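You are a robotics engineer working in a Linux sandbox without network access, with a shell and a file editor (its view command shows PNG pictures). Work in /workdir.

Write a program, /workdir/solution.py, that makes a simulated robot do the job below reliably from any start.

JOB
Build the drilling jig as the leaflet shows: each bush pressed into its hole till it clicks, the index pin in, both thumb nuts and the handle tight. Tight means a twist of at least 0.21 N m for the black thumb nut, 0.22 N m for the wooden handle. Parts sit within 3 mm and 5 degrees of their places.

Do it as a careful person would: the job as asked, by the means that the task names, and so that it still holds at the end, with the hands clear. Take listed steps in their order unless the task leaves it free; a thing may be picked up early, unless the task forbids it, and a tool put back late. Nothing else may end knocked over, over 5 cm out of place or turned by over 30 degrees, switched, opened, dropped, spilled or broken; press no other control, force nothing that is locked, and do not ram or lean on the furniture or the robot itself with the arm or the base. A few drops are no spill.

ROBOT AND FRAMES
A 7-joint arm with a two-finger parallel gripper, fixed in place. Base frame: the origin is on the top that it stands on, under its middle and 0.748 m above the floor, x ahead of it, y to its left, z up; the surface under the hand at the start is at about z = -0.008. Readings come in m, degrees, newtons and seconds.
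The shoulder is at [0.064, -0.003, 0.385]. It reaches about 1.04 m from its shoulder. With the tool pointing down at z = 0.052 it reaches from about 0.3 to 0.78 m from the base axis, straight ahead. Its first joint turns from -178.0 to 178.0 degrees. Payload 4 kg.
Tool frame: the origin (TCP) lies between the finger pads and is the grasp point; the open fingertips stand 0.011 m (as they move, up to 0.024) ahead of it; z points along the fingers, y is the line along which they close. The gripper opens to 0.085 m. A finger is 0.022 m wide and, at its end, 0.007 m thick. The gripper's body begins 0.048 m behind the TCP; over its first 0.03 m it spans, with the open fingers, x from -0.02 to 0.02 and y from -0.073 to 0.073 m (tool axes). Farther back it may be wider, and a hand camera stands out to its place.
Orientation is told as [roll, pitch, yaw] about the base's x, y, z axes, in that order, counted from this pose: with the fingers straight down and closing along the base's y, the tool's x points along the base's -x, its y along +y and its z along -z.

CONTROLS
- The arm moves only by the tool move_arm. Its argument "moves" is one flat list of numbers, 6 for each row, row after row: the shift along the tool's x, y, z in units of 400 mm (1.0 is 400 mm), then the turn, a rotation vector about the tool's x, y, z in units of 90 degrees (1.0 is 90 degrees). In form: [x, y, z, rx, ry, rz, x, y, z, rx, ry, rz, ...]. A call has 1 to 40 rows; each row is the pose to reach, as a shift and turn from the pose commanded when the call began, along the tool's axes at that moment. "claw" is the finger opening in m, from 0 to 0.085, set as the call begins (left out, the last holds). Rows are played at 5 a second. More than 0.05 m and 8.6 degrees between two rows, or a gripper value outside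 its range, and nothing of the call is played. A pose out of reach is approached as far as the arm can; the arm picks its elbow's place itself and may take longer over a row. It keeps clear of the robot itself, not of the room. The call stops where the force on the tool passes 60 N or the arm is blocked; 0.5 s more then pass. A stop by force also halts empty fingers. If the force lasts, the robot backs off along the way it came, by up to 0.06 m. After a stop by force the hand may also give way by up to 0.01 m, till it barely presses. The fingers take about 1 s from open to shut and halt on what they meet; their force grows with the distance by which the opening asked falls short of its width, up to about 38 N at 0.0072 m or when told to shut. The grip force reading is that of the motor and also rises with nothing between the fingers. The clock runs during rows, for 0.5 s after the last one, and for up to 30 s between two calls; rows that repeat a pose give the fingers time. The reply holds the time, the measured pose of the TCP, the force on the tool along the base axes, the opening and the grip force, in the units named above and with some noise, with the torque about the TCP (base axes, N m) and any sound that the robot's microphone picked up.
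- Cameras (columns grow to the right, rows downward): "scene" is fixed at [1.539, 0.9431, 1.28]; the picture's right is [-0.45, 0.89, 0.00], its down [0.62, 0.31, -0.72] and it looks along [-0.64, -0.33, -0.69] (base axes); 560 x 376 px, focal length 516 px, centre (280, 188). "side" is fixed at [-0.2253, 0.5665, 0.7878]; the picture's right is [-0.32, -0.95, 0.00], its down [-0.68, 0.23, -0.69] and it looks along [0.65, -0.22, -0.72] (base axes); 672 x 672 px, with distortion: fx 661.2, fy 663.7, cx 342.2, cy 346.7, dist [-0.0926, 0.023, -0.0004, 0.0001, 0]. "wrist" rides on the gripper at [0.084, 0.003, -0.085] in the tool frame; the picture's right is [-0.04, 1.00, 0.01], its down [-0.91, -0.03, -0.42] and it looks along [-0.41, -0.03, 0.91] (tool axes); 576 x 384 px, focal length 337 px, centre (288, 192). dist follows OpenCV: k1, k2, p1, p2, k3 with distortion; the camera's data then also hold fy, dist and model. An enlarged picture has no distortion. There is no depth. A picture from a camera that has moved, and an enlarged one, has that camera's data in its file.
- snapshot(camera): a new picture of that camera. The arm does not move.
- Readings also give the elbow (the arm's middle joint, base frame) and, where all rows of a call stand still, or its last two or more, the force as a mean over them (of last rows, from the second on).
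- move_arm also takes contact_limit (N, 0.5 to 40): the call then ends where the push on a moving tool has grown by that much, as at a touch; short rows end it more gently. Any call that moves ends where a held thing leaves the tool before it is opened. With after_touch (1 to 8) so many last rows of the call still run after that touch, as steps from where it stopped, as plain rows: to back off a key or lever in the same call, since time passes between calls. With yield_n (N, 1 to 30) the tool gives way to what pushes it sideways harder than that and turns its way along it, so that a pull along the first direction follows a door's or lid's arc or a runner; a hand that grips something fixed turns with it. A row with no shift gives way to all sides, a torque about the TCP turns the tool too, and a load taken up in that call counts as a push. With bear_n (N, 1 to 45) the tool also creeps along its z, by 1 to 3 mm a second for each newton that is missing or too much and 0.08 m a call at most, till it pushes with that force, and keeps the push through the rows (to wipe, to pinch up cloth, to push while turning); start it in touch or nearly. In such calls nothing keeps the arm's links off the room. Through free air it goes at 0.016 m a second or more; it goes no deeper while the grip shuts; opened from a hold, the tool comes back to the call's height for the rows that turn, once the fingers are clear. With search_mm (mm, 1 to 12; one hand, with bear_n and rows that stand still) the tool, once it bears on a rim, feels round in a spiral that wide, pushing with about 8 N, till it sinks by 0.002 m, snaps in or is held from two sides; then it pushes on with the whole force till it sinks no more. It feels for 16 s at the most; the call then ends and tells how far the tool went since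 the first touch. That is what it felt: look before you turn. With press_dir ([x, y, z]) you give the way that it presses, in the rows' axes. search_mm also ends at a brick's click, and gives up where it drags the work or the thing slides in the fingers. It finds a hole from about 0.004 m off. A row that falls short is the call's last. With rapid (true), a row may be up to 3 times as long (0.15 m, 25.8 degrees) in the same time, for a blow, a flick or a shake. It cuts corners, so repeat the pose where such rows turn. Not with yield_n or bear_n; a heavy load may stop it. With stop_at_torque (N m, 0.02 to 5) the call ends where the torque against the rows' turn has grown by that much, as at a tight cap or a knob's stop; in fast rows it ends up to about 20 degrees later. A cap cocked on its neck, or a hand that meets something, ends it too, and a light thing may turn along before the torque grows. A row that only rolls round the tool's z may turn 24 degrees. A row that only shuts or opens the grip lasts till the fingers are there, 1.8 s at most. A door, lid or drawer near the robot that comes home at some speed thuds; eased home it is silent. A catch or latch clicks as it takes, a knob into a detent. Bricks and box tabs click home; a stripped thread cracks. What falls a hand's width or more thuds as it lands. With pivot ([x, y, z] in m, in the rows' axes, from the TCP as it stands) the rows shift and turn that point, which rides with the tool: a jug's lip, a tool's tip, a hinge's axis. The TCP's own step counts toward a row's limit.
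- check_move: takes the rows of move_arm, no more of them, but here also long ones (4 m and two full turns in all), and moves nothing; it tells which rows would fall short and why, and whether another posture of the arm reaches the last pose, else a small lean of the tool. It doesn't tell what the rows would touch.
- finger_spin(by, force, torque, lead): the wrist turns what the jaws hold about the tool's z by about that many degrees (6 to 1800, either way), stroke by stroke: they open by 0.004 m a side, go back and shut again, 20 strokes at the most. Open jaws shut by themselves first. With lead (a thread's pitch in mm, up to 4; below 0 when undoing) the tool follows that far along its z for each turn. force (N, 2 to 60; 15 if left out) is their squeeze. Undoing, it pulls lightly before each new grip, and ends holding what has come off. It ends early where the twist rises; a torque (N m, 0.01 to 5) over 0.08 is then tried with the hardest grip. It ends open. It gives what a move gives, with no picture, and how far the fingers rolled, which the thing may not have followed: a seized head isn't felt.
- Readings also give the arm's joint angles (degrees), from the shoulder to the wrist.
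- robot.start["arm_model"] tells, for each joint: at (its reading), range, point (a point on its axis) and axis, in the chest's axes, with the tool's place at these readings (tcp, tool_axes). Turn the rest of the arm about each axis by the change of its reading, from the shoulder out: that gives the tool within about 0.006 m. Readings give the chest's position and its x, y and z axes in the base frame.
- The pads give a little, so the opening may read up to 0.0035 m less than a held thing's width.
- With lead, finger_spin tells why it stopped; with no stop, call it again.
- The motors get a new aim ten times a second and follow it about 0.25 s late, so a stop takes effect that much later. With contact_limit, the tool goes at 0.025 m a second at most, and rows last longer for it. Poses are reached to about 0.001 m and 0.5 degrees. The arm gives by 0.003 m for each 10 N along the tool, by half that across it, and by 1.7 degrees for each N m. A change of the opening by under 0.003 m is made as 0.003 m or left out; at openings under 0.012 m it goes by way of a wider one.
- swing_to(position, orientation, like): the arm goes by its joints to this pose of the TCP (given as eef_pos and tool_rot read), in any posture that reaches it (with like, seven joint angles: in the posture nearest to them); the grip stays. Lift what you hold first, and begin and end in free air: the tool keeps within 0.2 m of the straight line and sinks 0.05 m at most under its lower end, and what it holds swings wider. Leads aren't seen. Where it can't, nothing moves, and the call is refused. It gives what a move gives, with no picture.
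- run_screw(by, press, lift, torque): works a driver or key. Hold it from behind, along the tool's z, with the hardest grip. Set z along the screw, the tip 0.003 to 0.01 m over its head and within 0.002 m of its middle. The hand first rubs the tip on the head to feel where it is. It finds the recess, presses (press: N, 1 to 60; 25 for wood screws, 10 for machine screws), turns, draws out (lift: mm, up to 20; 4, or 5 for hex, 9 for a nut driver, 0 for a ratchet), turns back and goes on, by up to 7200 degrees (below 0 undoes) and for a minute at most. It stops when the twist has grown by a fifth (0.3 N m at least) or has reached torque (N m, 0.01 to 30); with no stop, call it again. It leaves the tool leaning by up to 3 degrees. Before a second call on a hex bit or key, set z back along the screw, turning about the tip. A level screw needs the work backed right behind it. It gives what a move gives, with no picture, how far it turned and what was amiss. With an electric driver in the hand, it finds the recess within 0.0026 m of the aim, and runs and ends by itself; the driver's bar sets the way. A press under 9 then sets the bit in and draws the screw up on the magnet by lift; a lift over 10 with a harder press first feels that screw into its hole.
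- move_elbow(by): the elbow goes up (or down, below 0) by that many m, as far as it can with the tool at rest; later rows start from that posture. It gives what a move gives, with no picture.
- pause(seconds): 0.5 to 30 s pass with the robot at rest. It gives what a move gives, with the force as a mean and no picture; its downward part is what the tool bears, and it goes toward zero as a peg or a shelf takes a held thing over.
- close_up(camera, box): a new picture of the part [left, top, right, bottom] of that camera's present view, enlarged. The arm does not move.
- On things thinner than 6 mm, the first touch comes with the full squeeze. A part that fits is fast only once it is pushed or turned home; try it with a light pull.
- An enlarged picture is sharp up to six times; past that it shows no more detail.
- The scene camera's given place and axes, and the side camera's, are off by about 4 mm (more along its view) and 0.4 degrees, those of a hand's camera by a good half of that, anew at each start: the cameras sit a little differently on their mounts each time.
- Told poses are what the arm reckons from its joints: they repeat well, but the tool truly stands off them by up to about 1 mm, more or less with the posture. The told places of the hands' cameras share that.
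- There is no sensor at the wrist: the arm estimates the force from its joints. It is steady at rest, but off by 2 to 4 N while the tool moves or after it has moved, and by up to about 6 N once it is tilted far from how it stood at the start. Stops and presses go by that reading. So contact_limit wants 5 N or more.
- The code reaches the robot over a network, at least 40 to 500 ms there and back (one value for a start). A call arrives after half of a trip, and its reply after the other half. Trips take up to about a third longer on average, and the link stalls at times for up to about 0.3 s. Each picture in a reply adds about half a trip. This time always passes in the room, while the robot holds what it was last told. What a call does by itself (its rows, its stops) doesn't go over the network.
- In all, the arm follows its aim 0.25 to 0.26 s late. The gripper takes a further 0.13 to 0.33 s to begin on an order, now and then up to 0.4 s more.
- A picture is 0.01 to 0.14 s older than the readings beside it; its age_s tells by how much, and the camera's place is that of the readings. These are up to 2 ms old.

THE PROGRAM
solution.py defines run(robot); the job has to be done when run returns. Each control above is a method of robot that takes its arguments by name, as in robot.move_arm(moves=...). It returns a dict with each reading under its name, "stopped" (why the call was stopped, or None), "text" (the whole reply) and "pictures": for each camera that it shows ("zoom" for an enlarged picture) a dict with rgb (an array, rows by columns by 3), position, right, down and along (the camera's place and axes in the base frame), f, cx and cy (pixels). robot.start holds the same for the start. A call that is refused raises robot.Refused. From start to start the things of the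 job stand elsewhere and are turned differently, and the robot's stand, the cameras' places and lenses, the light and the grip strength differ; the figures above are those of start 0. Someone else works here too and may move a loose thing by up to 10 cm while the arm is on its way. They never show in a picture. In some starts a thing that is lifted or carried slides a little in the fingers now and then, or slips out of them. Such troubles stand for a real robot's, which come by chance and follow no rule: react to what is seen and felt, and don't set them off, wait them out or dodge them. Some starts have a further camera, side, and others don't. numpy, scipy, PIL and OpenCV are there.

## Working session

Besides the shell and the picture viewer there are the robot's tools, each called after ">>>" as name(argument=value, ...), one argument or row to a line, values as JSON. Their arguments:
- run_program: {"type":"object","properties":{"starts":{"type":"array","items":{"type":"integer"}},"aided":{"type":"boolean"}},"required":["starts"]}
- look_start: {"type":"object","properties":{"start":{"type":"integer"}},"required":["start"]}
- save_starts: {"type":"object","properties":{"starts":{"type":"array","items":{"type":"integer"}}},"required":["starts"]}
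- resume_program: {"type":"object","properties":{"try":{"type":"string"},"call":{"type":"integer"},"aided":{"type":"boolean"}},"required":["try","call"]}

Start 0 reads:
t: 0.0
eef_pos: [0.3361, 0.4267, 0.238]
tool_rot: [0.0, 0.0, 0.0]
contact_force: [0.0, 0.0, 0.0]
ft_torque: [0.0, 0.0, 0.0]
gripper_width: 0.0853
grip_force: 0.0
joint angles: [52.0, 36.6, -8.0, 87.8, 5.8, 56.0, 118.3]
elbow: [0.2178, 0.194, 0.723]
chest position: [0.0, -0.0001, 0.3847]
chest axes: [[1.0, 0.0001, 0.0], [-0.0001, 1.0, 0.0], [0.0, 0.0, 1.0]]
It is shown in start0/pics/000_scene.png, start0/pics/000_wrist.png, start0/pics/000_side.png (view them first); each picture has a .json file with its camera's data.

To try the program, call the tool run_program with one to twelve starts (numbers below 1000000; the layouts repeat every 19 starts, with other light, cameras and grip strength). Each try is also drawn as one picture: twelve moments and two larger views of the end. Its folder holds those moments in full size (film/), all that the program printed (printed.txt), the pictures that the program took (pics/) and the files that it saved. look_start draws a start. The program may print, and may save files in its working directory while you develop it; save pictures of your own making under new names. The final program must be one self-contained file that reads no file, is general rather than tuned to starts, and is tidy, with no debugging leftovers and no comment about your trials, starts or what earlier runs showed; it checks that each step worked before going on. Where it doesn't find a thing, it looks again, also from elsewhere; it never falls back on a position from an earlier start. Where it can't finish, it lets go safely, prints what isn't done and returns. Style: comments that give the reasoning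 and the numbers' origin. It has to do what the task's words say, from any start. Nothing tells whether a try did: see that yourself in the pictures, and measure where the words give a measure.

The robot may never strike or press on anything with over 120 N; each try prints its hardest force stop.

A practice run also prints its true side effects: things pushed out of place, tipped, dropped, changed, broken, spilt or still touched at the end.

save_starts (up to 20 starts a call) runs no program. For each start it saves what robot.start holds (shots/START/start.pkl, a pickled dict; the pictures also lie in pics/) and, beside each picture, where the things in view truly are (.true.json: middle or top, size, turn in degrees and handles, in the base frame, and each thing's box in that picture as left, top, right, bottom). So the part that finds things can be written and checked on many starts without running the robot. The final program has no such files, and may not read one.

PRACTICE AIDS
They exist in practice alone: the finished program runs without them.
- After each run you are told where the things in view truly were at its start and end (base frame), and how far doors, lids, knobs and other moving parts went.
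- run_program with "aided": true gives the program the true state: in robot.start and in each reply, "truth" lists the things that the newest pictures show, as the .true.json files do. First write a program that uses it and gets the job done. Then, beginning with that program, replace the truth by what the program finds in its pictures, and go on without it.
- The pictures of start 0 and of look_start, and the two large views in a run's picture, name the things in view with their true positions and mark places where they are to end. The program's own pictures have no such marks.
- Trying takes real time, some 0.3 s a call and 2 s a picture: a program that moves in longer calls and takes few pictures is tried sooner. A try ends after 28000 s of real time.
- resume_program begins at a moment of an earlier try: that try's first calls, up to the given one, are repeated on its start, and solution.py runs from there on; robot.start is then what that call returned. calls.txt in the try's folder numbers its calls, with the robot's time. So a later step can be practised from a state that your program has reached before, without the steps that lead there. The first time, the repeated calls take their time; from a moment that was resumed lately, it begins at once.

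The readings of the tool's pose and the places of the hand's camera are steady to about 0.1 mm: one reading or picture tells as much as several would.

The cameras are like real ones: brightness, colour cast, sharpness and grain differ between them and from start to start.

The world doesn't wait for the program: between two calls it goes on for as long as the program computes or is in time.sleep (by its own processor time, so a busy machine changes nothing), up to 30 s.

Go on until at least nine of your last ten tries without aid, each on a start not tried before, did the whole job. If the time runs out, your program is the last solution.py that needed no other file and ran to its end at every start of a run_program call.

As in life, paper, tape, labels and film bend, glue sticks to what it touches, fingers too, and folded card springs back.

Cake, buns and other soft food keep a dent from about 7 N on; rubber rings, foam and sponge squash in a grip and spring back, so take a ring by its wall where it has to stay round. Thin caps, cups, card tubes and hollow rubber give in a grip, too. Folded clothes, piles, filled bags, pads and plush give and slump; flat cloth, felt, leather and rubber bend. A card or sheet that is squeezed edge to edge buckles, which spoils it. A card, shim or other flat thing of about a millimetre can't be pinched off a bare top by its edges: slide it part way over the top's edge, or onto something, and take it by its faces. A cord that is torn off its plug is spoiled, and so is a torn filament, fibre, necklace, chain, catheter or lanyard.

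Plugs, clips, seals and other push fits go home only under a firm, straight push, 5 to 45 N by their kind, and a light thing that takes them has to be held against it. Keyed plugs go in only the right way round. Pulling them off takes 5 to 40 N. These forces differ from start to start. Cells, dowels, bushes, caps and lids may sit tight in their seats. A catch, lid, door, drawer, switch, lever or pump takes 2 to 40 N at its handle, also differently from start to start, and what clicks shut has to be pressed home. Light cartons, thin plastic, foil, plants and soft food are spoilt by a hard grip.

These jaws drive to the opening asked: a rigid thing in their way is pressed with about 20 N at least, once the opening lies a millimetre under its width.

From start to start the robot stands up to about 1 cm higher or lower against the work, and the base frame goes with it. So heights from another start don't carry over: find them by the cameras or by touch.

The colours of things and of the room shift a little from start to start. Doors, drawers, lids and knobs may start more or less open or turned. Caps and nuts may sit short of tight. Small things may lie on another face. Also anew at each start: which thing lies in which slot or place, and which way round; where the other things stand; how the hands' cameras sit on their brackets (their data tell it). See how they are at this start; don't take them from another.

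```bash
cd /workdir; ls -laR . | head -50; cat start0/pics/*.json; nproc; free -g; python3 -c "import cv2, scipy, numpy; print(cv2.__version__, scipy.__version__, numpy.__version__)"
```

```text
.:
total 16
drwxr-xr-x  4 agent agent 4096 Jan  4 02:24 .
drwxr-xr-x 22 root  root  4096 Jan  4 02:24 ..
drwxr-xr-x  2 agent agent 4096 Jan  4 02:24 pics
drwxr-xr-x  3 agent agent 4096 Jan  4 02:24 start0

./pics:
total 8
drwxr-xr-x 2 agent agent 4096 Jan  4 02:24 .
drwxr-xr-x 4 agent agent 4096 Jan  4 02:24 ..

./start0:
total 12
drwxr-xr-x 3 agent agent 4096 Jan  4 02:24 .
drwxr-xr-x 4 agent agent 4096 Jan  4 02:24 ..
drwxr-xr-x 2 agent agent 4096 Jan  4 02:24 pics

./start0/pics:
total 1348
drwxr-xr-x 2 agent agent   4096 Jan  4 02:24 .
drwxr-xr-x 3 agent agent   4096 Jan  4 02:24 ..
-rw-r--r-- 1 agent agent    194 Jan  1  1970 000_scene.json
-rw-r--r-- 1 agent agent 301588 Jan  1  1970 000_scene.png
-rw-r--r-- 1 agent agent    276 Jan  1  1970 000_side.json
-rw-r--r-- 1 agent agent 706809 Jan  1  1970 000_side.png
-rw-r--r-- 1 agent agent    199 Jan  1  1970 000_wrist.json
-rw-r--r-- 1 agent agent 347854 Jan  1  1970 000_wrist.png
{"position": [1.539, 0.9431, 1.28], "right": [-0.4543, 0.8909, 0.0], "down": [0.6163, 0.3143, -0.7221], "along": [-0.6433, -0.328, -0.6918], "f": 516.5, "cx": 280.0, "cy": 188.0, "age_s": 0.029}{"position": [-0.2253, 0.5665, 0.7878], "right": [-0.323, -0.9464, 0.0], "down": [-0.6846, 0.2336, -0.6905], "along": [0.6535, -0.223, -0.7233], "f": 661.2, "cx": 342.2, "cy": 346.7, "fy": 663.7, "dist": [-0.0926, 0.023, -0.0004, 0.0001, 0], "model": "radial", "age_s": 0.028}{"position": [0.2521, 0.4315, 0.3238], "right": [0.0433, 0.999, -0.0118], "down": [0.9086, -0.0344, 0.4163], "along": [0.4154, -0.0287, -0.9092], "f": 337.3, "cx": 288.0, "cy": 192.0, "age_s":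 0.045}2
               total        used        free      shared  buff/cache   available
Mem:               3           0           3           0           0           3
Swap:              0           0           0
4.12.0 1.16.1 2.3.5
```

View /workdir/start0/pics/000_scene.png

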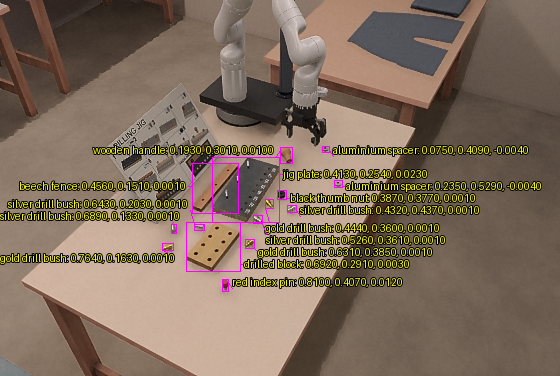

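View /workdir/start0/pics/000_wrist.png

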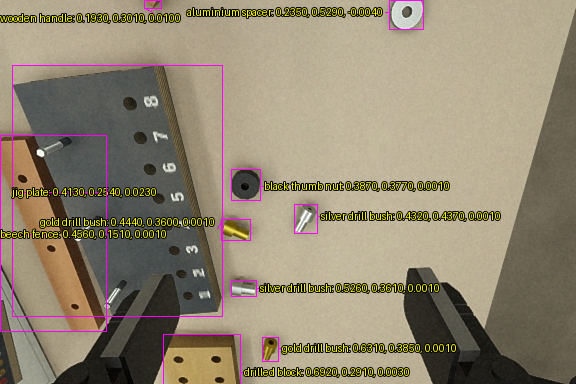

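View /workdir/start0/pics/000_side.png

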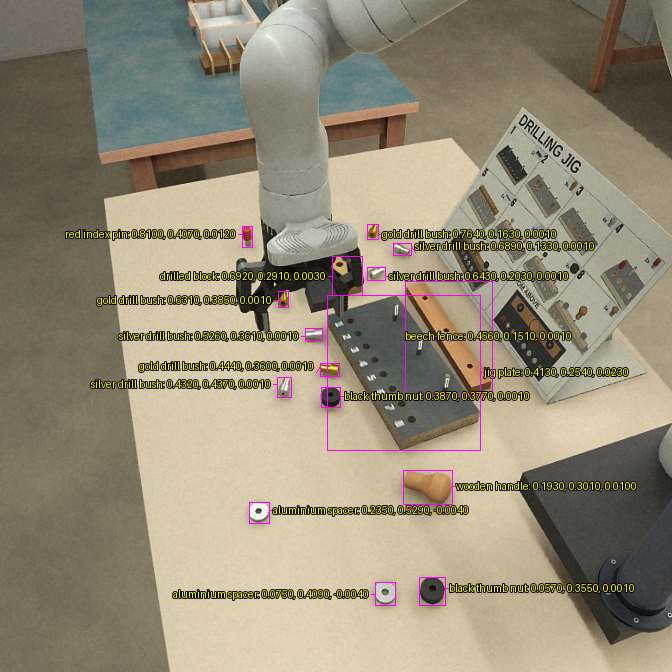

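>>> save_starts(
  starts=[0,1,2,3,4,5,6,7,8,9,10,11,12,13,14,15,16,17,18],
)

```text
shots/0: start.pkl, pics/000_scene.true.json, pics/000_wrist.true.json, pics/000_side.true.json
shots/1: start.pkl, pics/000_scene.true.json, pics/000_wrist.true.json, pics/000_side.true.json
shots/2: start.pkl, pics/000_scene.true.json, pics/000_wrist.true.json, pics/000_side.true.json
shots/3: start.pkl, pics/000_scene.true.json, pics/000_wrist.true.json, pics/000_side.true.json
shots/4: start.pkl, pics/000_scene.true.json, pics/000_wrist.true.json, pics/000_side.true.json
shots/5: start.pkl, pics/000_scene.true.json, pics/000_wrist.true.json, pics/000_side.true.json
shots/6: start.pkl, pics/000_scene.true.json, pics/000_wrist.true.json, pics/000_side.true.json
shots/7: start.pkl, pics/000_scene.true.json, pics/000_wrist.true.json, pics/000_side.true.json
shots/8: start.pkl, pics/000_scene.true.json, pics/000_wrist.true.json, pics/000_side.true.json
shots/9: start.pkl, pics/000_scene.true.json, pics/000_wrist.true.json, pics/000_side.true.json
shots/10: start.pkl, pics/000_scene.true.json, pics/000_wrist.true.json, pics/000_side.true.json
shots/11: start.pkl, pics/000_scene.true.json, pics/000_wrist.true.json, pics/000_side.true.json
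shots/12: start.pkl, pics/000_scene.true.json, pics/000_wrist.true.json, pics/000_side.true.json
shots/13: start.pkl, pics/000_scene.true.json, pics/000_wrist.true.json, pics/000_side.true.json
shots/14: start.pkl, pics/000_scene.true.json, pics/000_wrist.true.json, pics/000_side.true.json
shots/15: start.pkl, pics/000_scene.true.json, pics/000_wrist.true.json, pics/000_side.true.json
shots/16: start.pkl, pics/000_scene.true.json, pics/000_wrist.true.json, pics/000_side.true.json
shots/17: start.pkl, pics/000_scene.true.json, pics/000_wrist.true.json, pics/000_side.true.json
shots/18: start.pkl, pics/000_scene.true.json, pics/000_wrist.true.json, pics/000_side.true.json
```

```bash
cd /workdir; ls -R shots | head -40; cat shots/0/pics/*side.true.json
```

```text
shots:
0
1
10
11
12
13
14
15
16
17
18
2
3
4
5
6
7
8
9

shots/0:
pics
start.pkl

shots/0/pics:
000_scene.json
000_scene.png
000_scene.true.json
000_side.json
000_side.png
000_side.true.json
000_wrist.json
000_wrist.png
000_wrist.true.json

shots/1:
pics
start.pkl

{"time_s": 0.0, "things": [{"name": "jig plate", "centre": [0.413, 0.254, 0.023], "size": [0.28, 0.13, 0.062], "yaw": -176.0, "tilt": 0, "foot_top_z": [-0.008, 0.054], "box": [327, 295, 480, 450]}, {"name": "red index pin", "centre": [0.81, 0.407, 0.012], "size": [0.018, 0.018, 0.04], "yaw": 61.0, "tilt": 0, "foot_top_z": [-0.008, 0.032], "box": [242, 226, 252, 247]}, {"name": "beech fence", "centre": [0.456, 0.151, 0.001], "size": [0.25, 0.036, 0.018], "yaw": -179.0, "tilt": 0, "foot_top_z": [-0.008, 0.01], "box": [405, 281, 492, 395]}, {"name": "aluminium spacer", "centre": [0.075, 0.409, -0.004], "size": [0.026, 0.026, 0.008], "yaw": 122.0, "tilt": 0, "foot_top_z": [-0.008, 0.0], "box": [375, 582, 395, 605]}, {"name": "aluminium spacer", "centre": [0.235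, 0.529, -0.004], "size": [0.026, 0.026, 0.008], "yaw": 118.0, "tilt": 0, "foot_top_z": [-0.008, 0.0], "box": [249, 502, 269, 523]}, {"name": "gold drill bush", "centre": [0.444, 0.36, 0.001], "size": [0.018, 0.018, 0.028], "yaw": 60.0, "tilt": 90, "foot_top_z": [-0.008, 0.01], "box": [320, 363, 339, 376]}, {"name": "gold drill bush", "centre": [0.764, 0.163, 0.001], "size": [0.018, 0.018, 0.028], "yaw": -34.0, "tilt": 90, "foot_top_z": [-0.008, 0.01], "box": [367, 224, 378, 239]}, {"name": "silver drill bush", "centre": [0.689, 0.133, 0.001], "size": [0.018, 0.018, 0.028], "yaw": -140.0, "tilt": 90, "foot_top_z": [-0.008, 0.01], "box": [393, 243, 411, 255]}, {"name": "silver drill bush", "centre": [0.432, 0.437, 0.001], "size": [0.018, 0.018, 0.028], "yaw": -28.0, "tilt": 90, "foot_top_z": [-0.008, 0.01], "box": [277, 377, 291, 397]}, {"name": "silver drill bush", "centre": [0.643, 0.203, 0.001], "size": [0.018, 0.018, 0.028], "yaw": -73.0, "tilt": 90, "foot_top_z": [-0.008, 0.01], "box": [367, 267, 385, 280]}, {"name": "silver drill bush", "centre": [0.526, 0.361, 0.001], "size": [0.018, 0.018, 0.028], "yaw": 78.0, "tilt": 90, "foot_top_z": [-0.008, 0.01], "box": [305, 328, 322, 340]}, {"name": "gold drill bush", "centre": [0.631, 0.385, 0.001], "size": [0.018, 0.018, 0.028], "yaw": -17.0, "tilt": 90, "foot_top_z": [-0.008, 0.01], "box": [278, 291, 288, 307]}, {"name": "black thumb nut", "centre": [0.387, 0.377, 0.001], "size": [0.03, 0.03, 0.018], "yaw": -173.0, "tilt": 0, "foot_top_z": [-0.008, 0.01], "box": [321, 387, 340, 407]}, {"name": "black thumb nut", "centre": [0.057, 0.355, 0.001], "size": [0.03, 0.03, 0.018], "yaw": 72.0, "tilt": 0, "foot_top_z": [-0.008, 0.01], "box": [419, 577, 445, 605]}, {"name": "wooden handle", "centre": [0.193, 0.301, 0.01], "size":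 [0.04, 0.04, 0.062], "yaw": 45.0, "tilt": 79, "foot_top_z": [-0.016, 0.035], "box": [403, 470, 452, 504]}, {"name": "drilled block", "centre": [0.692, 0.291, 0.003], "size": [0.164, 0.094, 0.022], "yaw": 179.0, "tilt": 0, "foot_top_z": [-0.008, 0.014], "box": [332, 256, 362, 295]}]}
```

```bash
cd /workdir; mkdir -p dev view; cat > dev/mont.py <<'E'
import sys, cv2, numpy as np
def mont(files, out, cols=3, w=None):
    ims=[cv2.imread(f) if isinstance(f,str) else f for f in files]
    if w: ims=[cv2.resize(i,(w,int(i.shape[0]*w/i.shape[1])),interpolation=cv2.INTER_AREA if w<i.shape[1] else cv2.INTER_CUBIC) for i in ims]
    H=max(i.shape[0] for i in ims); W=max(i.shape[1] for i in ims)
    rows=(len(ims)+cols-1)//cols
    M=np.zeros((rows*H,cols*W,3),np.uint8)
    for k,i in enumerate(ims):
        M[k//cols*H:k//cols*H+i.shape[0],k%cols*W:k%cols*W+i.shape[1]]=i
        if isinstance(files[k],str): cv2.putText(M,files[k][-28:],(k%cols*W+3,k//cols*H+12),0,0.4,(0,255,255),1)
    cv2.imwrite(out,M)
if __name__=='__main__':
    mont(sys.argv[4:],sys.argv[1],int(sys.argv[2]),int(sys.argv[3]) or None)
E
python3 dev/mont.py view/a.png 3 0 shots/{1,2,3,4,5,6}/pics/000_side.png
python3 dev/mont.py view/b.png 3 0 shots/{1,2,3,4,5,6,7,8,9}/pics/000_scene.png
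python3 - <<'E'
import pickle
s=pickle.load(open('shots/0/start.pkl','rb'))
for k,v in s.items():
    if k!='pictures': print(k,v)
for c,p in s['pictures'].items(): print(c,{k:(v if k!='rgb' else v.shape) for k,v in p.items()})
E
```

```text
stopped None
text t: 0.0
eef_pos: [0.3361, 0.4267, 0.238]
tool_rot: [0.0, 0.0, 0.0]
contact_force: [0.0, 0.0, 0.0]
ft_torque: [0.0, 0.0, 0.0]
gripper_width: 0.0853
grip_force: 0.0
joint angles: [52.0, 36.6, -8.0, 87.8, 5.8, 56.0, 118.3]
elbow: [0.2178, 0.194, 0.723]
chest position: [0.0, -0.0001, 0.3847]
chest axes: [[1.0, 0.0001, 0.0], [-0.0001, 1.0, 0.0], [0.0, 0.0, 1.0]]
t 0.0
eef_pos [0.3361, 0.4267, 0.238]
tool_rot [0.0, 0.0, 0.0]
contact_force [0.0, 0.0, 0.0]
ft_torque [0.0, 0.0, 0.0]
gripper_width 0.0853
grip_force 0.0
joint angles [52.0, 36.6, -8.0, 87.8, 5.8, 56.0, 118.3]
elbow [0.2178, 0.194, 0.723]
chest position [0.0, -0.0001, 0.3847]
chest axes [[1.0, 0.0001, 0.0], [-0.0001, 1.0, 0.0], [0.0, 0.0, 1.0]]
arm_model {'at': [52.02, 36.63, -8.01, 87.83, 5.76, 55.96, 118.34], 'range': [[-175.0, 175.0], [-126.0, 126.0], [-175.0, 175.0], [2.0, 145.0], [-175.0, 175.0], [-117.0, 117.0], [-175.0, 175.0]], 'point': [[0.06, 0.0, -0.1283], [0.0642, -0.0033, 0.0], [0.1465, 0.0917, 0.1689], [0.2183, 0.194, 0.3382], [0.2948, 0.3494, 0.222], [0.3362, 0.4267, 0.1627], [0.3361, 0.4268, -0.0047]], 'axis': [[0.0, 0.0, 1.0], [-0.7883, 0.6154, 0.0], [-0.3672, -0.4703, -0.8025], [-0.8494, 0.5212, 0.0832], [-0.3928, -0.7295, 0.56], [-0.8805, 0.4741, 0.0001], [0.0002, 0.0001, 1.0]], 'slides': [False, False, False, False, False, False, False], 'tcp': [0.336, 0.4268, -0.1468], 'tool_axes': [[-1.0, -0.0007, 0.0002], [-0.0007, 1.0, -0.0001], [-0.0002, -0.0001, -1.0]]}
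scene {'position': array([1.539 , 0.9431, 1.28  ]), 'right': array([-0.4543,  0.8909,  0.    ]), 'down': array([ 0.6163,  0.3143, -0.7221]), 'along': array([-0.6433, -0.328 , -0.6918]), 'f': 516.5, 'cx': 280.0, 'cy': 188.0, 'age_s': 0.029, 'rgb': (376, 560, 3)}
wrist {'position': array([0.2521, 0.4315, 0.3238]), 'right': array([ 0.0433,  0.999 , -0.0118]), 'down': array([ 0.9086, -0.0344,  0.4163]), 'along': array([ 0.4154, -0.0287, -0.9092]), 'f': 337.3, 'cx': 288.0, 'cy': 192.0, 'age_s': 0.045, 'rgb': (384, 576, 3)}
side {'position': array([-0.2253,  0.5665,  0.7878]), 'right': array([-0.323 , -0.9464,  0.    ]), 'down': array([-0.6846,  0.2336, -0.6905]), 'along': array([ 0.6535, -0.223 , -0.7233]), 'f': 661.2, 'cx': 342.2, 'cy': 346.7, 'fy': 663.7, 'dist': array([-0.0926,  0.023 , -0.0004,  0.0001,  0.    ]), 'model': 'radial', 'age_s': 0.028, 'rgb': (672, 672, 3)}
```

View /workdir/view/a.png

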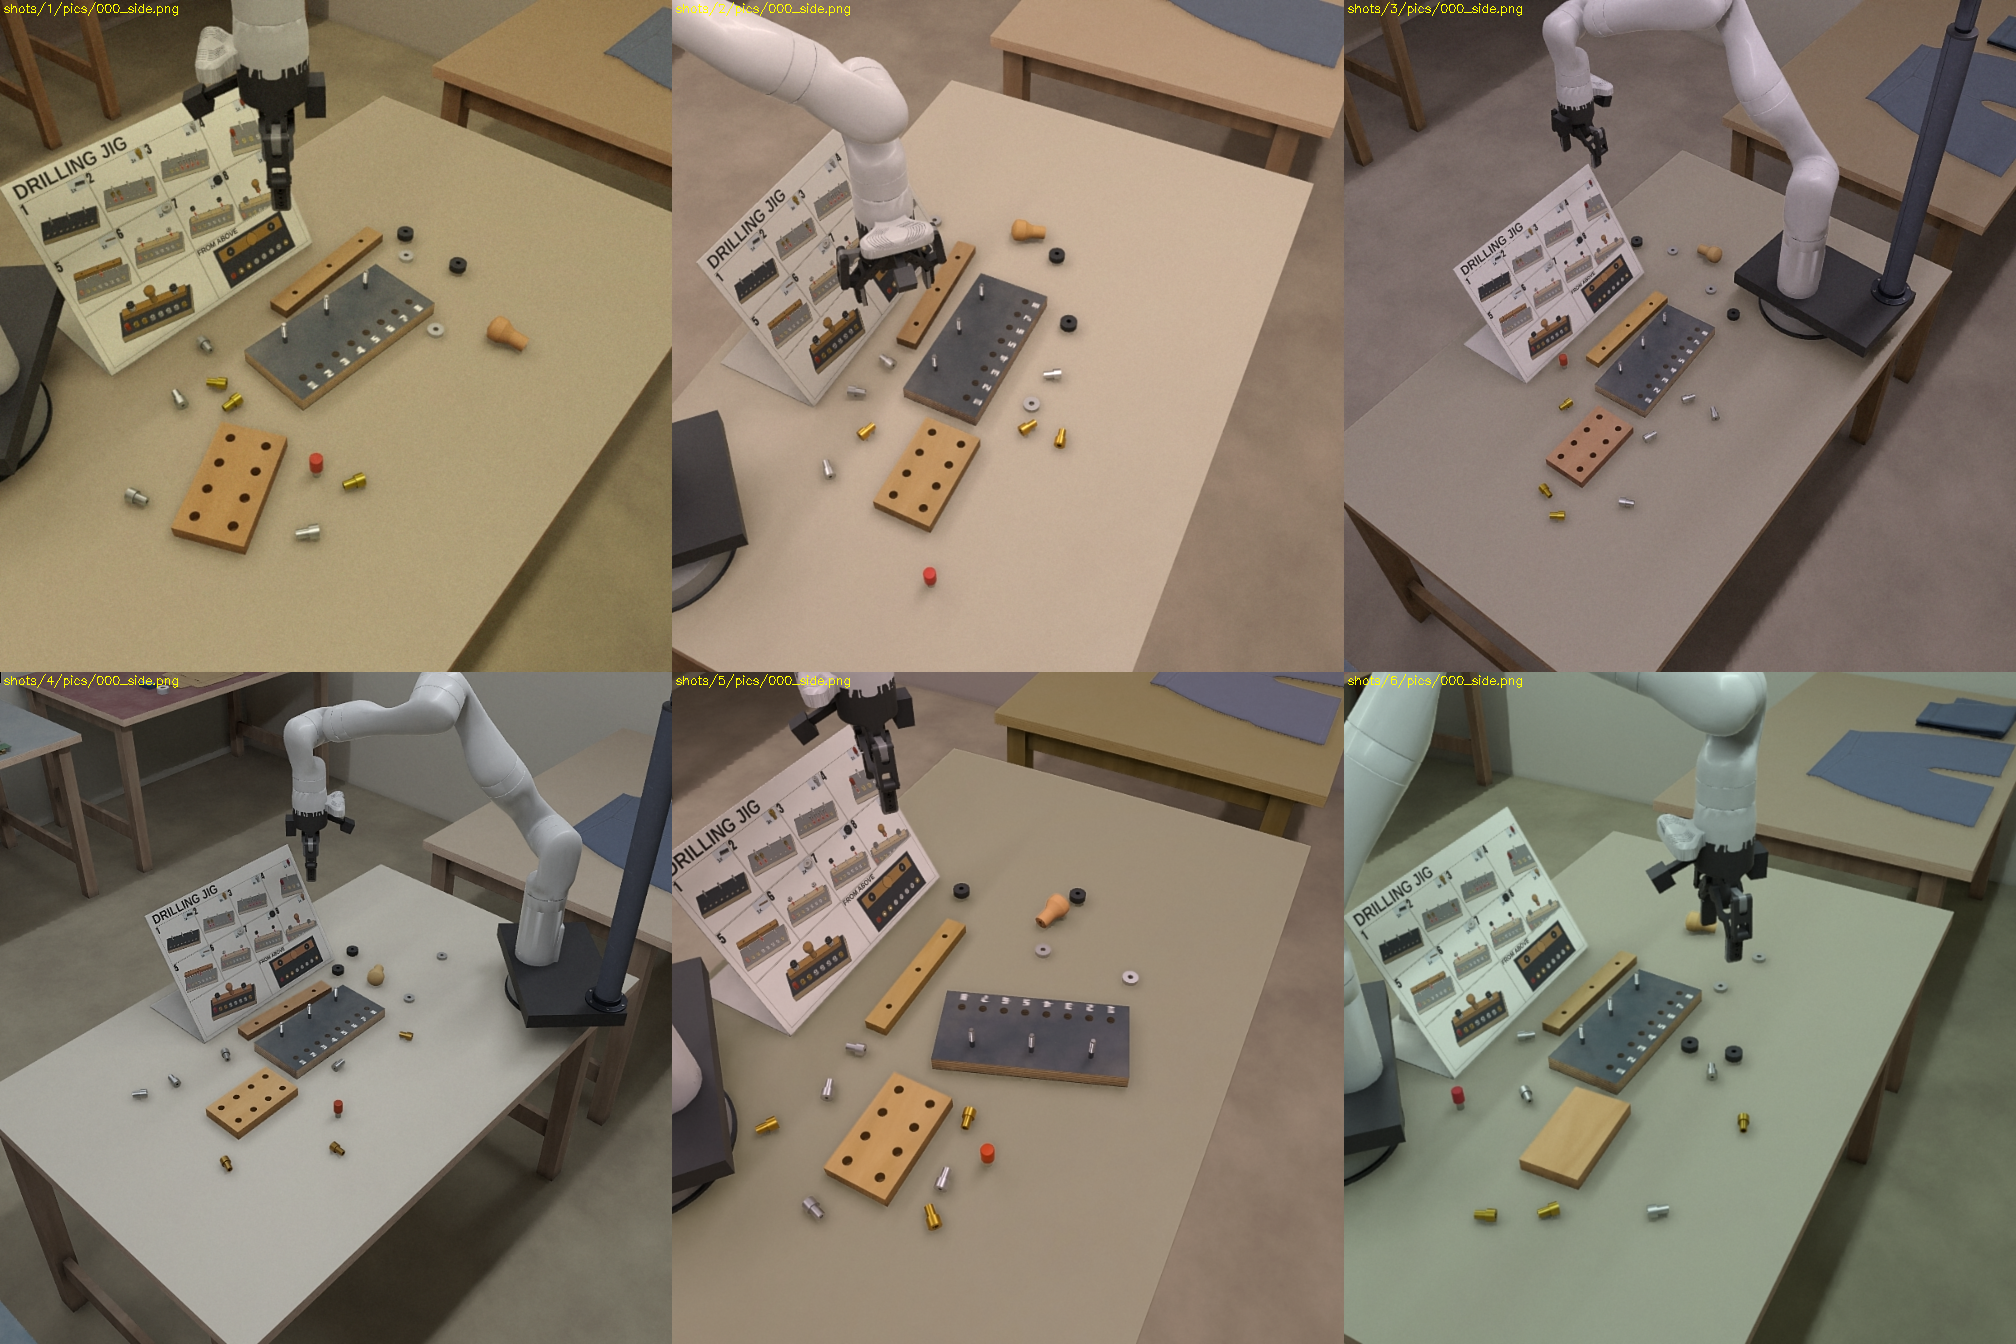

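View /workdir/view/b.png

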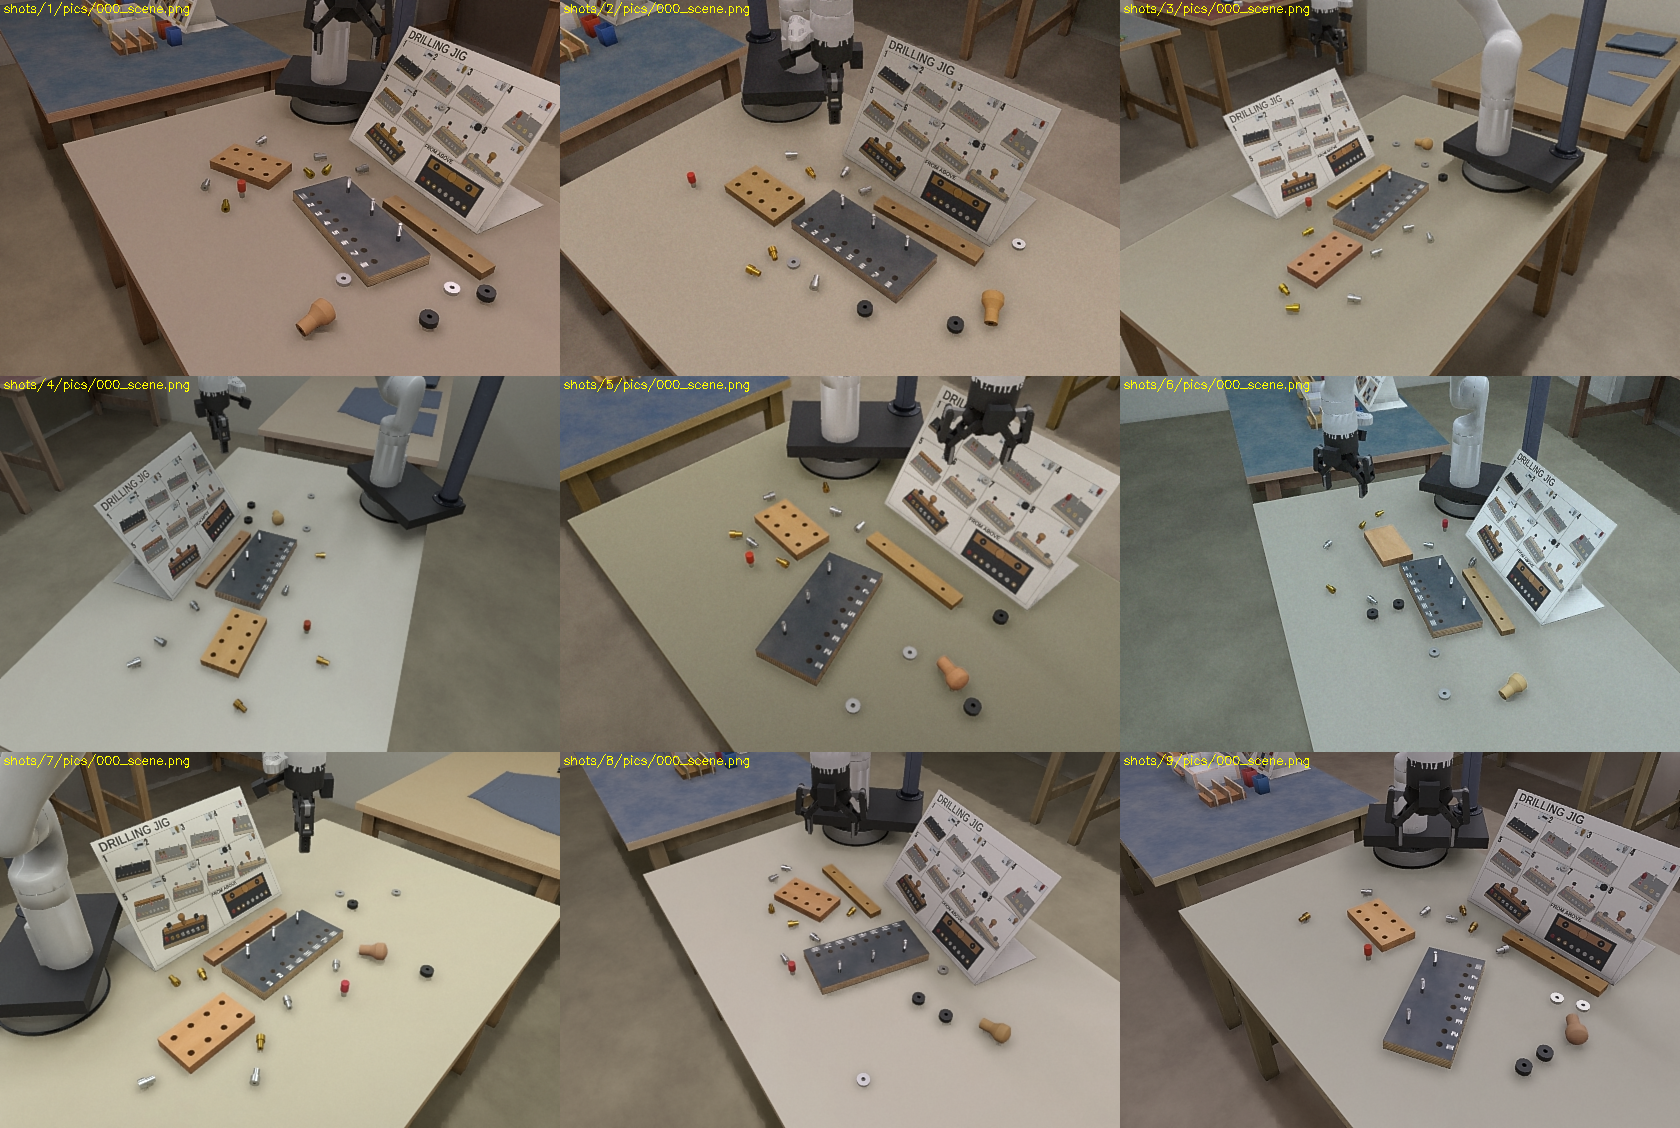

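```bash
cd /workdir; cat > dev/truth.py <<'E'
import json,glob,pickle,numpy as np
def truth(s):
    T={}
    for f in glob.glob(f'/workdir/shots/{s}/pics/*.true.json'):
        for t in json.load(open(f))['things']:
            T[(t['name'],tuple(t['centre']))]=t
    return list(T.values())
E
python3 - <<'E'
import sys; sys.path.insert(0,'dev')
from truth import *
for s in range(19):
    st=pickle.load(open(f'shots/{s}/start.pkl','rb'))
    T=truth(s)
    print(s,len(T),st['eef_pos'],st['tool_rot'],st['joint angles'], 'z0',min(t['foot_top_z'][0] for t in T if t['name']=='jig plate'), 'f',st['pictures']['wrist']['f'],st['pictures']['wrist']['rgb'].shape, 'dist' in st['pictures']['wrist'])
    print('   ',' '.join(f"{t['name'].split()[0][:3]}({np.hypot(t['centre'][0]-.06,t['centre'][1]):.2f},t{t['tilt']})" for t in sorted(T,key=lambda t:t['name'])))
print(set((t['name'],tuple(t['size'])) for s in range(19) for t in truth(s)))
print(set(k for s in range(19) for t in truth(s) for k in t))
E
cat > solution.py <<'E'
import numpy as np
def run(robot):
    print(robot.start.get('truth'))
    r=robot.close_up(camera='side',box=[0,90,320,380])
    print(r['text'], r['pictures']['zoom']['rgb'].shape)
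    for b in ([0,150,160,270],[130,90,290,210],[40,220,200,340],[160,170,320,290]):
        r=robot.close_up(camera='side',box=b)
    print({k:v for k,v in r['pictures']['zoom'].items() if k!='rgb'})
    print([a for a in dir(robot) if not a.startswith('_')])
E
```

```text
0 16 [0.3361, 0.4267, 0.238] [0.0, 0.0, 0.0] [52.0, 36.6, -8.0, 87.8, 5.8, 56.0, 118.3] z0 -0.008 f 337.3 (384, 576, 3) False
    alu(0.41,t0) alu(0.56,t0) bee(0.42,t0) bla(0.50,t0) bla(0.36,t0) dri(0.70,t0) gol(0.53,t90) gol(0.72,t90) gol(0.69,t90) jig(0.43,t0) red(0.85,t0) sil(0.64,t90) sil(0.57,t90) sil(0.62,t90) sil(0.59,t90) woo(0.33,t79)
1 16 [0.4585, 0.0891, 0.3227] [0.0, -0.1, -0.1] [-26.8, 29.5, -58.2, 99.1, 27.1, 66.7, 140.8] z0 -0.006 f 334.5 (384, 576, 3) False
    alu(0.68,t0) alu(0.63,t0) bee(0.54,t0) bla(0.73,t0) bla(0.71,t0) gol(0.31,t90) gol(0.29,t90) gol(0.49,t90) jig(0.49,t0) lea(0.36,t0) red(0.44,t0) sil(0.23,t90) sil(0.23,t90) sil(0.45,t90) sil(0.29,t90) woo(0.73,t79)
2 16 [0.1239, -0.4163, 0.2528] [0.0, 0.0, 0.0] [-75.1, 25.4, 8.8, 104.9, -4.9, 50.1, -93.8] z0 -0.003 f 349.2 (384, 576, 3) False
    alu(0.72,t0) alu(0.59,t0) bee(0.58,t0) bla(0.80,t0) bla(0.72,t0) dri(0.41,t0) gol(0.33,t90) gol(0.57,t90) gol(0.62,t90) jig(0.56,t0) red(0.43,t0) sil(0.65,t90) sil(0.42,t90) sil(0.26,t90) sil(0.35,t90) woo(0.80,t79)
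3 16 [0.2122, -0.5, 0.2999] [-0.1, 0.1, 0.1] [-68.3, 33.7, 8.1, 80.0, -4.8, 66.6, -102.9] z0 -0.009 f 337.4 (384, 576, 3) False
    alu(0.35,t0) alu(0.21,t0) bee(0.38,t0) bla(0.44,t0) bla(0.14,t0) gol(0.72,t90) gol(0.70,t90) gol(0.57,t90) jig(0.34,t0) lea(0.55,t0) red(0.54,t0) sil(0.47,t90) sil(0.34,t90) sil(0.34,t90) sil(0.61,t90) woo(0.27,t79)
4 16 [0.5648, -0.1214, 0.268] [0.0, 0.0, 0.0] [12.5, 40.9, 46.0, 84.5, -30.5, 67.7, -141.9] z0 -0.008 f 336.5 (384, 576, 3) False
    alu(0.24,t0) alu(0.28,t0) bee(0.57,t0) bla(0.45,t0) bla(0.44,t0) gol(0.84,t90) gol(0.34,t90) gol(0.67,t90) jig(0.51,t0) lea(0.67,t0) red(0.60,t0) sil(0.72,t90) sil(0.84,t90) sil(0.52,t90) sil(0.92,t90) woo(0.36,t79)
5 16 [0.4246, 0.2352, 0.2955] [0.0, 0.0, 0.0] [16.0, 25.5, -23.7, 97.9, 11.7, 59.0, 136.3] z0 -0.006 f 314.6 (384, 576, 3) False
    alu(0.59,t0) alu(0.68,t0) bee(0.40,t0) bla(0.72,t0) bla(0.59,t0) gol(0.10,t90) gol(0.37,t90) gol(0.35,t90) jig(0.49,t0) lea(0.41,t0) red(0.40,t0) sil(0.22,t90) sil(0.35,t90) sil(0.24,t90) sil(0.18,t90) woo(0.65,t79)
6 16 [0.5685, -0.1295, 0.3072] [0.0, 0.0, 0.0] [12.9, 39.9, 49.8, 79.6, -30.5, 74.4, -141.6] z0 -0.008 f 320.9 (384, 576, 3) False
    alu(0.76,t0) alu(0.65,t0) bee(0.45,t0) bla(0.52,t0) bla(0.58,t0) dri(0.32,t180) gol(0.57,t90) gol(0.27,t90) gol(0.34,t90) jig(0.44,t0) red(0.14,t0) sil(0.24,t90) sil(0.47,t90) sil(0.53,t90) sil(0.29,t90) woo(0.75,t79)
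7 16 [0.5298, 0.1203, 0.2814] [0.0, 0.0, 0.1] [-14.2, 39.3, -48.4, 88.4, 31.1, 66.5, 139.6] z0 -0.005 f 294.9 (384, 576, 3) False
    alu(0.69,t0) alu(0.83,t0) bee(0.39,t0) bla(0.74,t0) bla(0.68,t0) gol(0.19,t90) gol(0.25,t90) gol(0.41,t90) jig(0.45,t0) lea(0.35,t0) red(0.55,t0) sil(0.43,t90) sil(0.44,t90) sil(0.29,t90) sil(0.55,t90) woo(0.64,t79)
8 16 [0.5216, 0.0169, 0.3036] [0.0, 0.0, 0.0] [-35.8, 43.4, -67.5, 90.8, 41.2, 74.2, 142.0] z0 -0.005 f 339.0 (384, 576, 3) False
    alu(0.87,t0) alu(0.62,t0) bee(0.29,t0) bla(0.69,t0) bla(0.75,t0) dri(0.36,t0) gol(0.46,t90) gol(0.39,t90) gol(0.44,t90) jig(0.55,t0) red(0.62,t0) sil(0.28,t90) sil(0.58,t90) sil(0.33,t90) sil(0.50,t90) woo(0.82,t79)
9 16 [0.5221, 0.0319, 0.3073] [0.0, -0.1, 0.0] [-33.8, 43.0, -67.3, 90.3, 40.8, 74.5, 140.6] z0 -0.007 f 339.4 (384, 576, 3) False
    alu(0.68,t0) alu(0.64,t0) bee(0.55,t0) bla(0.75,t0) bla(0.76,t0) dri(0.34,t0) gol(0.37,t90) gol(0.40,t90) gol(0.30,t90) jig(0.58,t0) red(0.45,t0) sil(0.22,t90) sil(0.32,t90) sil(0.47,t90) sil(0.28,t90) woo(0.72,t79)
10 16 [0.5388, 0.0676, 0.2536] [0.0, 0.1, 0.0] [-23.1, 44.0, -53.9, 90.7, 38.1, 65.4, 140.3] z0 -0.004 f 314.6 (384, 576, 3) False
    alu(0.65,t0) alu(0.70,t0) bee(0.44,t0) bla(0.61,t0) bla(0.71,t0) dri(0.32,t0) gol(0.29,t90) gol(0.50,t90) gol(0.23,t90) jig(0.48,t0) red(0.42,t0) sil(0.39,t90) sil(0.44,t90) sil(0.48,t90) sil(0.10,t90) woo(0.63,t79)
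11 16 [0.1868, -0.4078, 0.2594] [0.1, 0.1, -0.2] [-69.2, 25.5, 5.1, 103.1, -2.7, 51.6, -104.6] z0 -0.001 f 354.9 (384, 576, 3) False
    alu(0.44,t0) alu(0.72,t0) bee(0.40,t0) bla(0.66,t0) bla(0.77,t0) gol(0.57,t90) gol(0.26,t90) gol(0.16,t90) jig(0.56,t0) lea(0.33,t0) red(0.41,t0) sil(0.19,t90) sil(0.18,t90) sil(0.32,t90) sil(0.33,t90) woo(0.49,t79)
12 16 [0.4687, 0.2351, 0.2431] [0.0, 0.0, 0.0] [14.0, 34.3, -24.3, 94.9, 16.5, 54.4, 135.8] z0 -0.001 f 294.4 (384, 576, 3) False
    alu(0.61,t0) alu(0.91,t0) bee(0.45,t0) bla(0.49,t0) bla(0.75,t0) gol(0.24,t90) gol(0.46,t90) gol(0.39,t90) jig(0.67,t0) lea(0.51,t0) red(0.56,t0) sil(0.22,t90) sil(0.27,t90) sil(0.47,t90) sil(0.51,t90) woo(0.84,t79)
13 16 [0.4179, 0.3478, 0.3122] [0.1, -0.1, 0.0] [40.5, 30.3, -5.6, 83.6, 3.1, 66.1, 133.4] z0 -0.005 f 353.5 (384, 576, 3) False
    alu(0.59,t0) alu(0.79,t0) bee(0.40,t0) bla(0.74,t0) bla(0.53,t0) gol(0.14,t90) gol(0.47,t90) gol(0.26,t90) jig(0.44,t0) lea(0.44,t0) red(0.34,t0) sil(0.13,t90) sil(0.37,t90) sil(0.51,t90) sil(0.24,t90) woo(0.72,t79)
14 16 [0.5285, -0.1269, 0.3128] [0.0, 0.0, 0.0] [15.2, 34.5, 50.3, 87.8, -27.5, 70.7, -140.6] z0 -0.002 f 358.6 (384, 576, 3) False
    alu(0.55,t0) alu(0.25,t0) bee(0.40,t0) bla(0.64,t0) bla(0.36,t0) gol(0.70,t90) gol(0.65,t90) gol(0.59,t90) jig(0.47,t0) lea(0.44,t0) red(0.61,t0) sil(0.75,t90) sil(0.57,t90) sil(0.68,t90) sil(0.55,t90) woo(0.17,t79)
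15 16 [0.5158, 0.1705, 0.3263] [0.0, 0.0, 0.0] [-7.3, 35.8, -47.2, 83.7, 26.8, 72.2, 137.3] z0 -0.005 f 317.8 (384, 576, 3) False
    alu(0.68,t0) alu(0.57,t0) bee(0.54,t0) bla(0.50,t0) bla(0.52,t0) gol(0.15,t90) gol(0.40,t90) gol(0.31,t90) jig(0.39,t0) lea(0.62,t0) red(0.26,t0) sil(0.13,t90) sil(0.35,t90) sil(0.41,t90) sil(0.21,t90) woo(0.62,t79)
16 16 [0.4046, -0.3209, 0.2701] [0.0, 0.0, 0.0] [-38.6, 29.4, 6.8, 93.7, -4.0, 57.1, -133.3] z0 -0.006 f 306.2 (384, 576, 3) False
    alu(0.59,t0) alu(0.46,t0) bee(0.40,t0) bla(0.57,t0) bla(0.85,t0) gol(0.22,t90) gol(0.39,t90) gol(0.22,t90) jig(0.57,t0) lea(0.35,t0) red(0.44,t0) sil(0.32,t90) sil(0.52,t90) sil(0.27,t90) sil(0.45,t90) woo(0.68,t79)
17 16 [0.4337, 0.1312, 0.351] [0.0, 0.0, 0.0] [-13.8, 20.9, -44.9, 98.2, 15.9, 67.4, 144.7] z0 0.0 f 341.2 (384, 576, 3) False
    alu(0.81,t0) alu(0.69,t0) bee(0.53,t0) bla(0.59,t0) bla(0.51,t0) dri(0.24,t180) gol(0.34,t90) gol(0.30,t90) gol(0.35,t90) jig(0.51,t0) red(0.42,t0) sil(0.40,t90) sil(0.17,t90) sil(0.40,t90) sil(0.39,t90) woo(0.71,t79)
18 16 [0.3732, 0.3366, 0.3197] [0.1, 0.0, 0.1] [41.2, 25.2, -8.4, 90.9, 3.9, 64.1, 129.7] z0 -0.005 f 354.5 (384, 576, 3) False
    alu(0.52,t0) alu(0.76,t0) bee(0.48,t0) bla(0.67,t0) bla(0.77,t0) gol(0.45,t90) gol(0.63,t90) gol(0.26,t90) jig(0.51,t0) lea(0.48,t0) red(0.38,t0) sil(0.40,t90) sil(0.49,t90) sil(0.57,t90) sil(0.19,t90) woo(0.75,t79)
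{('red index pin', (0.018, 0.018, 0.04)), ('gold drill bush', (0.018, 0.018, 0.028)), ('black thumb nut', (0.03, 0.03, 0.018)), ('jig plate', (0.28, 0.13, 0.062)), ('beech fence', (0.25, 0.036, 0.018)), ('silver drill bush', (0.018, 0.018, 0.028)), ('drilled block', (0.164, 0.094, 0.022)), ('aluminium spacer', (0.026, 0.026, 0.008)), ('wooden handle', (0.04, 0.04, 0.062)), ('leaflet', (0.42, 0.193, 0.265))}
{'foot_top_z', 'size', 'tilt', 'box', 'centre', 'name', 'yaw'}
```

>>> run_program(
  starts=[1],
  aided=true,
)

```text
start 1: the program ran to its end; ended at 3 s after 5 calls; force stops 0; side effects: none; picture: runs/002_start1/film.png
truly, at the start (base frame, m): jig plate middle [0.534, 0.14, 0.025], turned 40.0 degrees; red index pin middle [0.483, -0.107, 0.014], turned -146.0 degrees; beech fence middle [0.521, 0.287, 0.003], turned 46.0 degrees; aluminium spacer middle [0.656, 0.317, -0.002], turned 129.0 degrees; aluminium spacer middle [0.679, 0.139, -0.002], turned -8.0 degrees; gold drill bush middle [0.368, 0.013, 0.003], turned -138.0 degrees; gold drill bush middle [0.345, 0.052, 0.003], turned 169.0 degrees; silver drill bush middle [0.293, 0.026, 0.003], turned 118.0 degrees; silver drill bush middle [0.255, -0.131, 0.003], turned -28.0 degrees; silver drill bush middle [0.468, -0.193, 0.003], turned -173.0 degrees; silver drill bush middle [0.324, 0.127, 0.003], turned -55.0 degrees; gold drill bush middle [0.53, -0.126, 0.003], turned -161.0 degrees; black thumb nut middle [0.739, 0.28, 0.003], turned 24.0 degrees; black thumb nut middle [0.661, 0.37, 0.003], turned 109.0 degrees; wooden handle middle [0.784, 0.11, 0.012], turned -37.0 degrees; leaflet middle [0.277, 0.292, 0.127], turned 43.0 degrees
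truly, at the end (base frame, m): jig plate middle [0.534, 0.14, 0.025], turned 40.0 degrees; red index pin middle [0.483, -0.107, 0.014], turned -146.0 degrees; beech fence middle [0.521, 0.287, 0.003], turned 46.0 degrees; aluminium spacer middle [0.656, 0.317, -0.002], turned 129.0 degrees; aluminium spacer middle [0.679, 0.139, -0.002], turned -8.0 degrees; gold drill bush middle [0.368, 0.013, 0.003], turned -138.0 degrees; gold drill bush middle [0.345, 0.052, 0.003], turned 169.0 degrees; silver drill bush middle [0.293, 0.026, 0.003], turned 118.0 degrees; silver drill bush middle [0.255, -0.131, 0.003], turned -28.0 degrees; silver drill bush middle [0.468, -0.193, 0.003], turned -173.0 degrees; silver drill bush middle [0.324, 0.127, 0.003], turned -55.0 degrees; gold drill bush middle [0.53, -0.126, 0.003], turned -161.0 degrees; black thumb nut middle [0.739, 0.28, 0.003], turned 24.0 degrees; black thumb nut middle [0.661, 0.37, 0.003], turned 109.0 degrees; wooden handle middle [0.784, 0.11, 0.012], turned -37.0 degrees; leaflet middle [0.277, 0.292, 0.127], turned 43.0 degrees
07, 0.014], 'size': [0.018, 0.018, 0.04], 'yaw': -146.0, 'tilt': 0, 'foot_top_z': [-0.006, 0.034]}, {'name': 'beech fence', 'centre': [0.521, 0.287, 0.003], 'size': [0.25, 0.036, 0.018], 'yaw': 46.0, 'tilt': 0, 'foot_top_z': [-0.006, 0.012]}, {'name': 'aluminium spacer', 'centre': [0.656, 0.317, -0.002], 'size': [0.026, 0.026, 0.008], 'yaw': 129.0, 'tilt': 0, 'foot_top_z': [-0.006, 0.002]}, {'name': 'aluminium spacer', 'centre': [0.679, 0.139, -0.002], 'size': [0.026, 0.026, 0.008], 'yaw': -8.0, 'tilt': 0, 'foot_top_z': [-0.006, 0.002]}, {'name': 'gold drill bush', 'centre': [0.368, 0.013, 0.003], 'size': [0.018, 0.018, 0.028], 'yaw': -138.0, 'tilt': 90, 'foot_top_z': [-0.006, 0.012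]}, {'name': 'gold drill bush', 'centre': [0.345, 0.052, 0.003], 'size': [0.018, 0.018, 0.028], 'yaw': 169.0, 'tilt': 90, 'foot_top_z': [-0.006, 0.012]}, {'name': 'silver drill bush', 'centre': [0.293, 0.026, 0.003], 'size': [0.018, 0.018, 0.028], 'yaw': 118.0, 'tilt': 90, 'foot_top_z': [-0.006, 0.012]}, {'name': 'silver drill bush', 'centre': [0.255, -0.131, 0.003], 'size': [0.018, 0.018, 0.028], 'yaw': -28.0, 'tilt': 90, 'foot_top_z': [-0.006, 0.012]}, {'name': 'silver drill bush', 'centre': [0.468, -0.193, 0.003], 'size': [0.018, 0.018, 0.028], 'yaw': -173.0, 'tilt': 90, 'foot_top_z': [-0.006, 0.012]}, {'name': 'silver drill bush', 'centre': [0.324, 0.127, 0.003], 'size': [0.018, 0.018, 0.028], 'yaw': -55.0, 'tilt': 90, 'foot_top_z': [-0.006, 0.012]}, {'name': 'gold drill bush', 'centre': [0.53, -0.126, 0.003], 'size': [0.018, 0.018, 0.028], 'yaw': -161.0, 'tilt': 90, 'foot_top_z': [-0.006, 0.012]}, {'name': 'black thumb nut', 'centre': [0.739, 0.28, 0.003], 'size': [0.03, 0.03, 0.018], 'yaw': 24.0, 'tilt': 0, 'foot_top_z': [-0.006, 0.012]}, {'name': 'black thumb nut', 'centre': [0.661, 0.37, 0.003], 'size': [0.03, 0.03, 0.018], 'yaw': 109.0, 'tilt': 0, 'foot_top_z': [-0.006, 0.012]}, {'name': 'wooden handle', 'centre': [0.784, 0.11, 0.012], 'size': [0.04, 0.04, 0.062], 'yaw': -37.0, 'tilt': 79, 'foot_top_z': [-0.014, 0.038]}, {'name': 'leaflet', 'centre': [0.277, 0.292, 0.127], 'size': [0.42, 0.193, 0.265], 'yaw': 43.0, 'tilt': 0, 'foot_top_z': [-0.006, 0.26]}]
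2.07 times; it has an f, cx and cy of its own (672, 672, 3)
{'position': array([ 0.482 , -0.6061,  0.7917]), 'right': array([ 0.998 , -0.0631,  0.    ]), 'down': array([-0.0461, -0.7294, -0.6825]), 'along': array([ 0.0431,  0.6811, -0.7309]), 'f': 2937.5, 'cx': 751.7, 'cy': 784.9, 'age_s': 0.105}
['Refused', 'start']
```

```bash
cd /workdir; ls -R runs/002_start1 | head -50; cat runs/002_start1/calls.txt; python3 dev/mont.py view/a.png 2 0 $(ls runs/002_start1/pics/*zoom*.png | tail -4)
```

```text
runs/002_start1:
calls.txt
film
film.png
pics
printed.txt
solution.py

runs/002_start1/film:
00_0s.png
01_0s.png
02_0s.png
03_0s.png
04_0s.png
05_0s.png
06_3s.png
07_3s.png
08_3s.png
09_3s.png
10_3s.png
11_3s.png

runs/002_start1/pics:
000_scene.json
000_scene.png
000_side.json
000_side.png
000_wrist.json
000_wrist.png
001_zoom.json
001_zoom.png
002_zoom.json
002_zoom.png
003_zoom.json
003_zoom.png
004_zoom.json
004_zoom.png
005_zoom.json
005_zoom.png
1 0.2 s close_up
2 0.8 s close_up
3 1.3 s close_up
4 1.9 s close_up
5 2.4 s close_up
```

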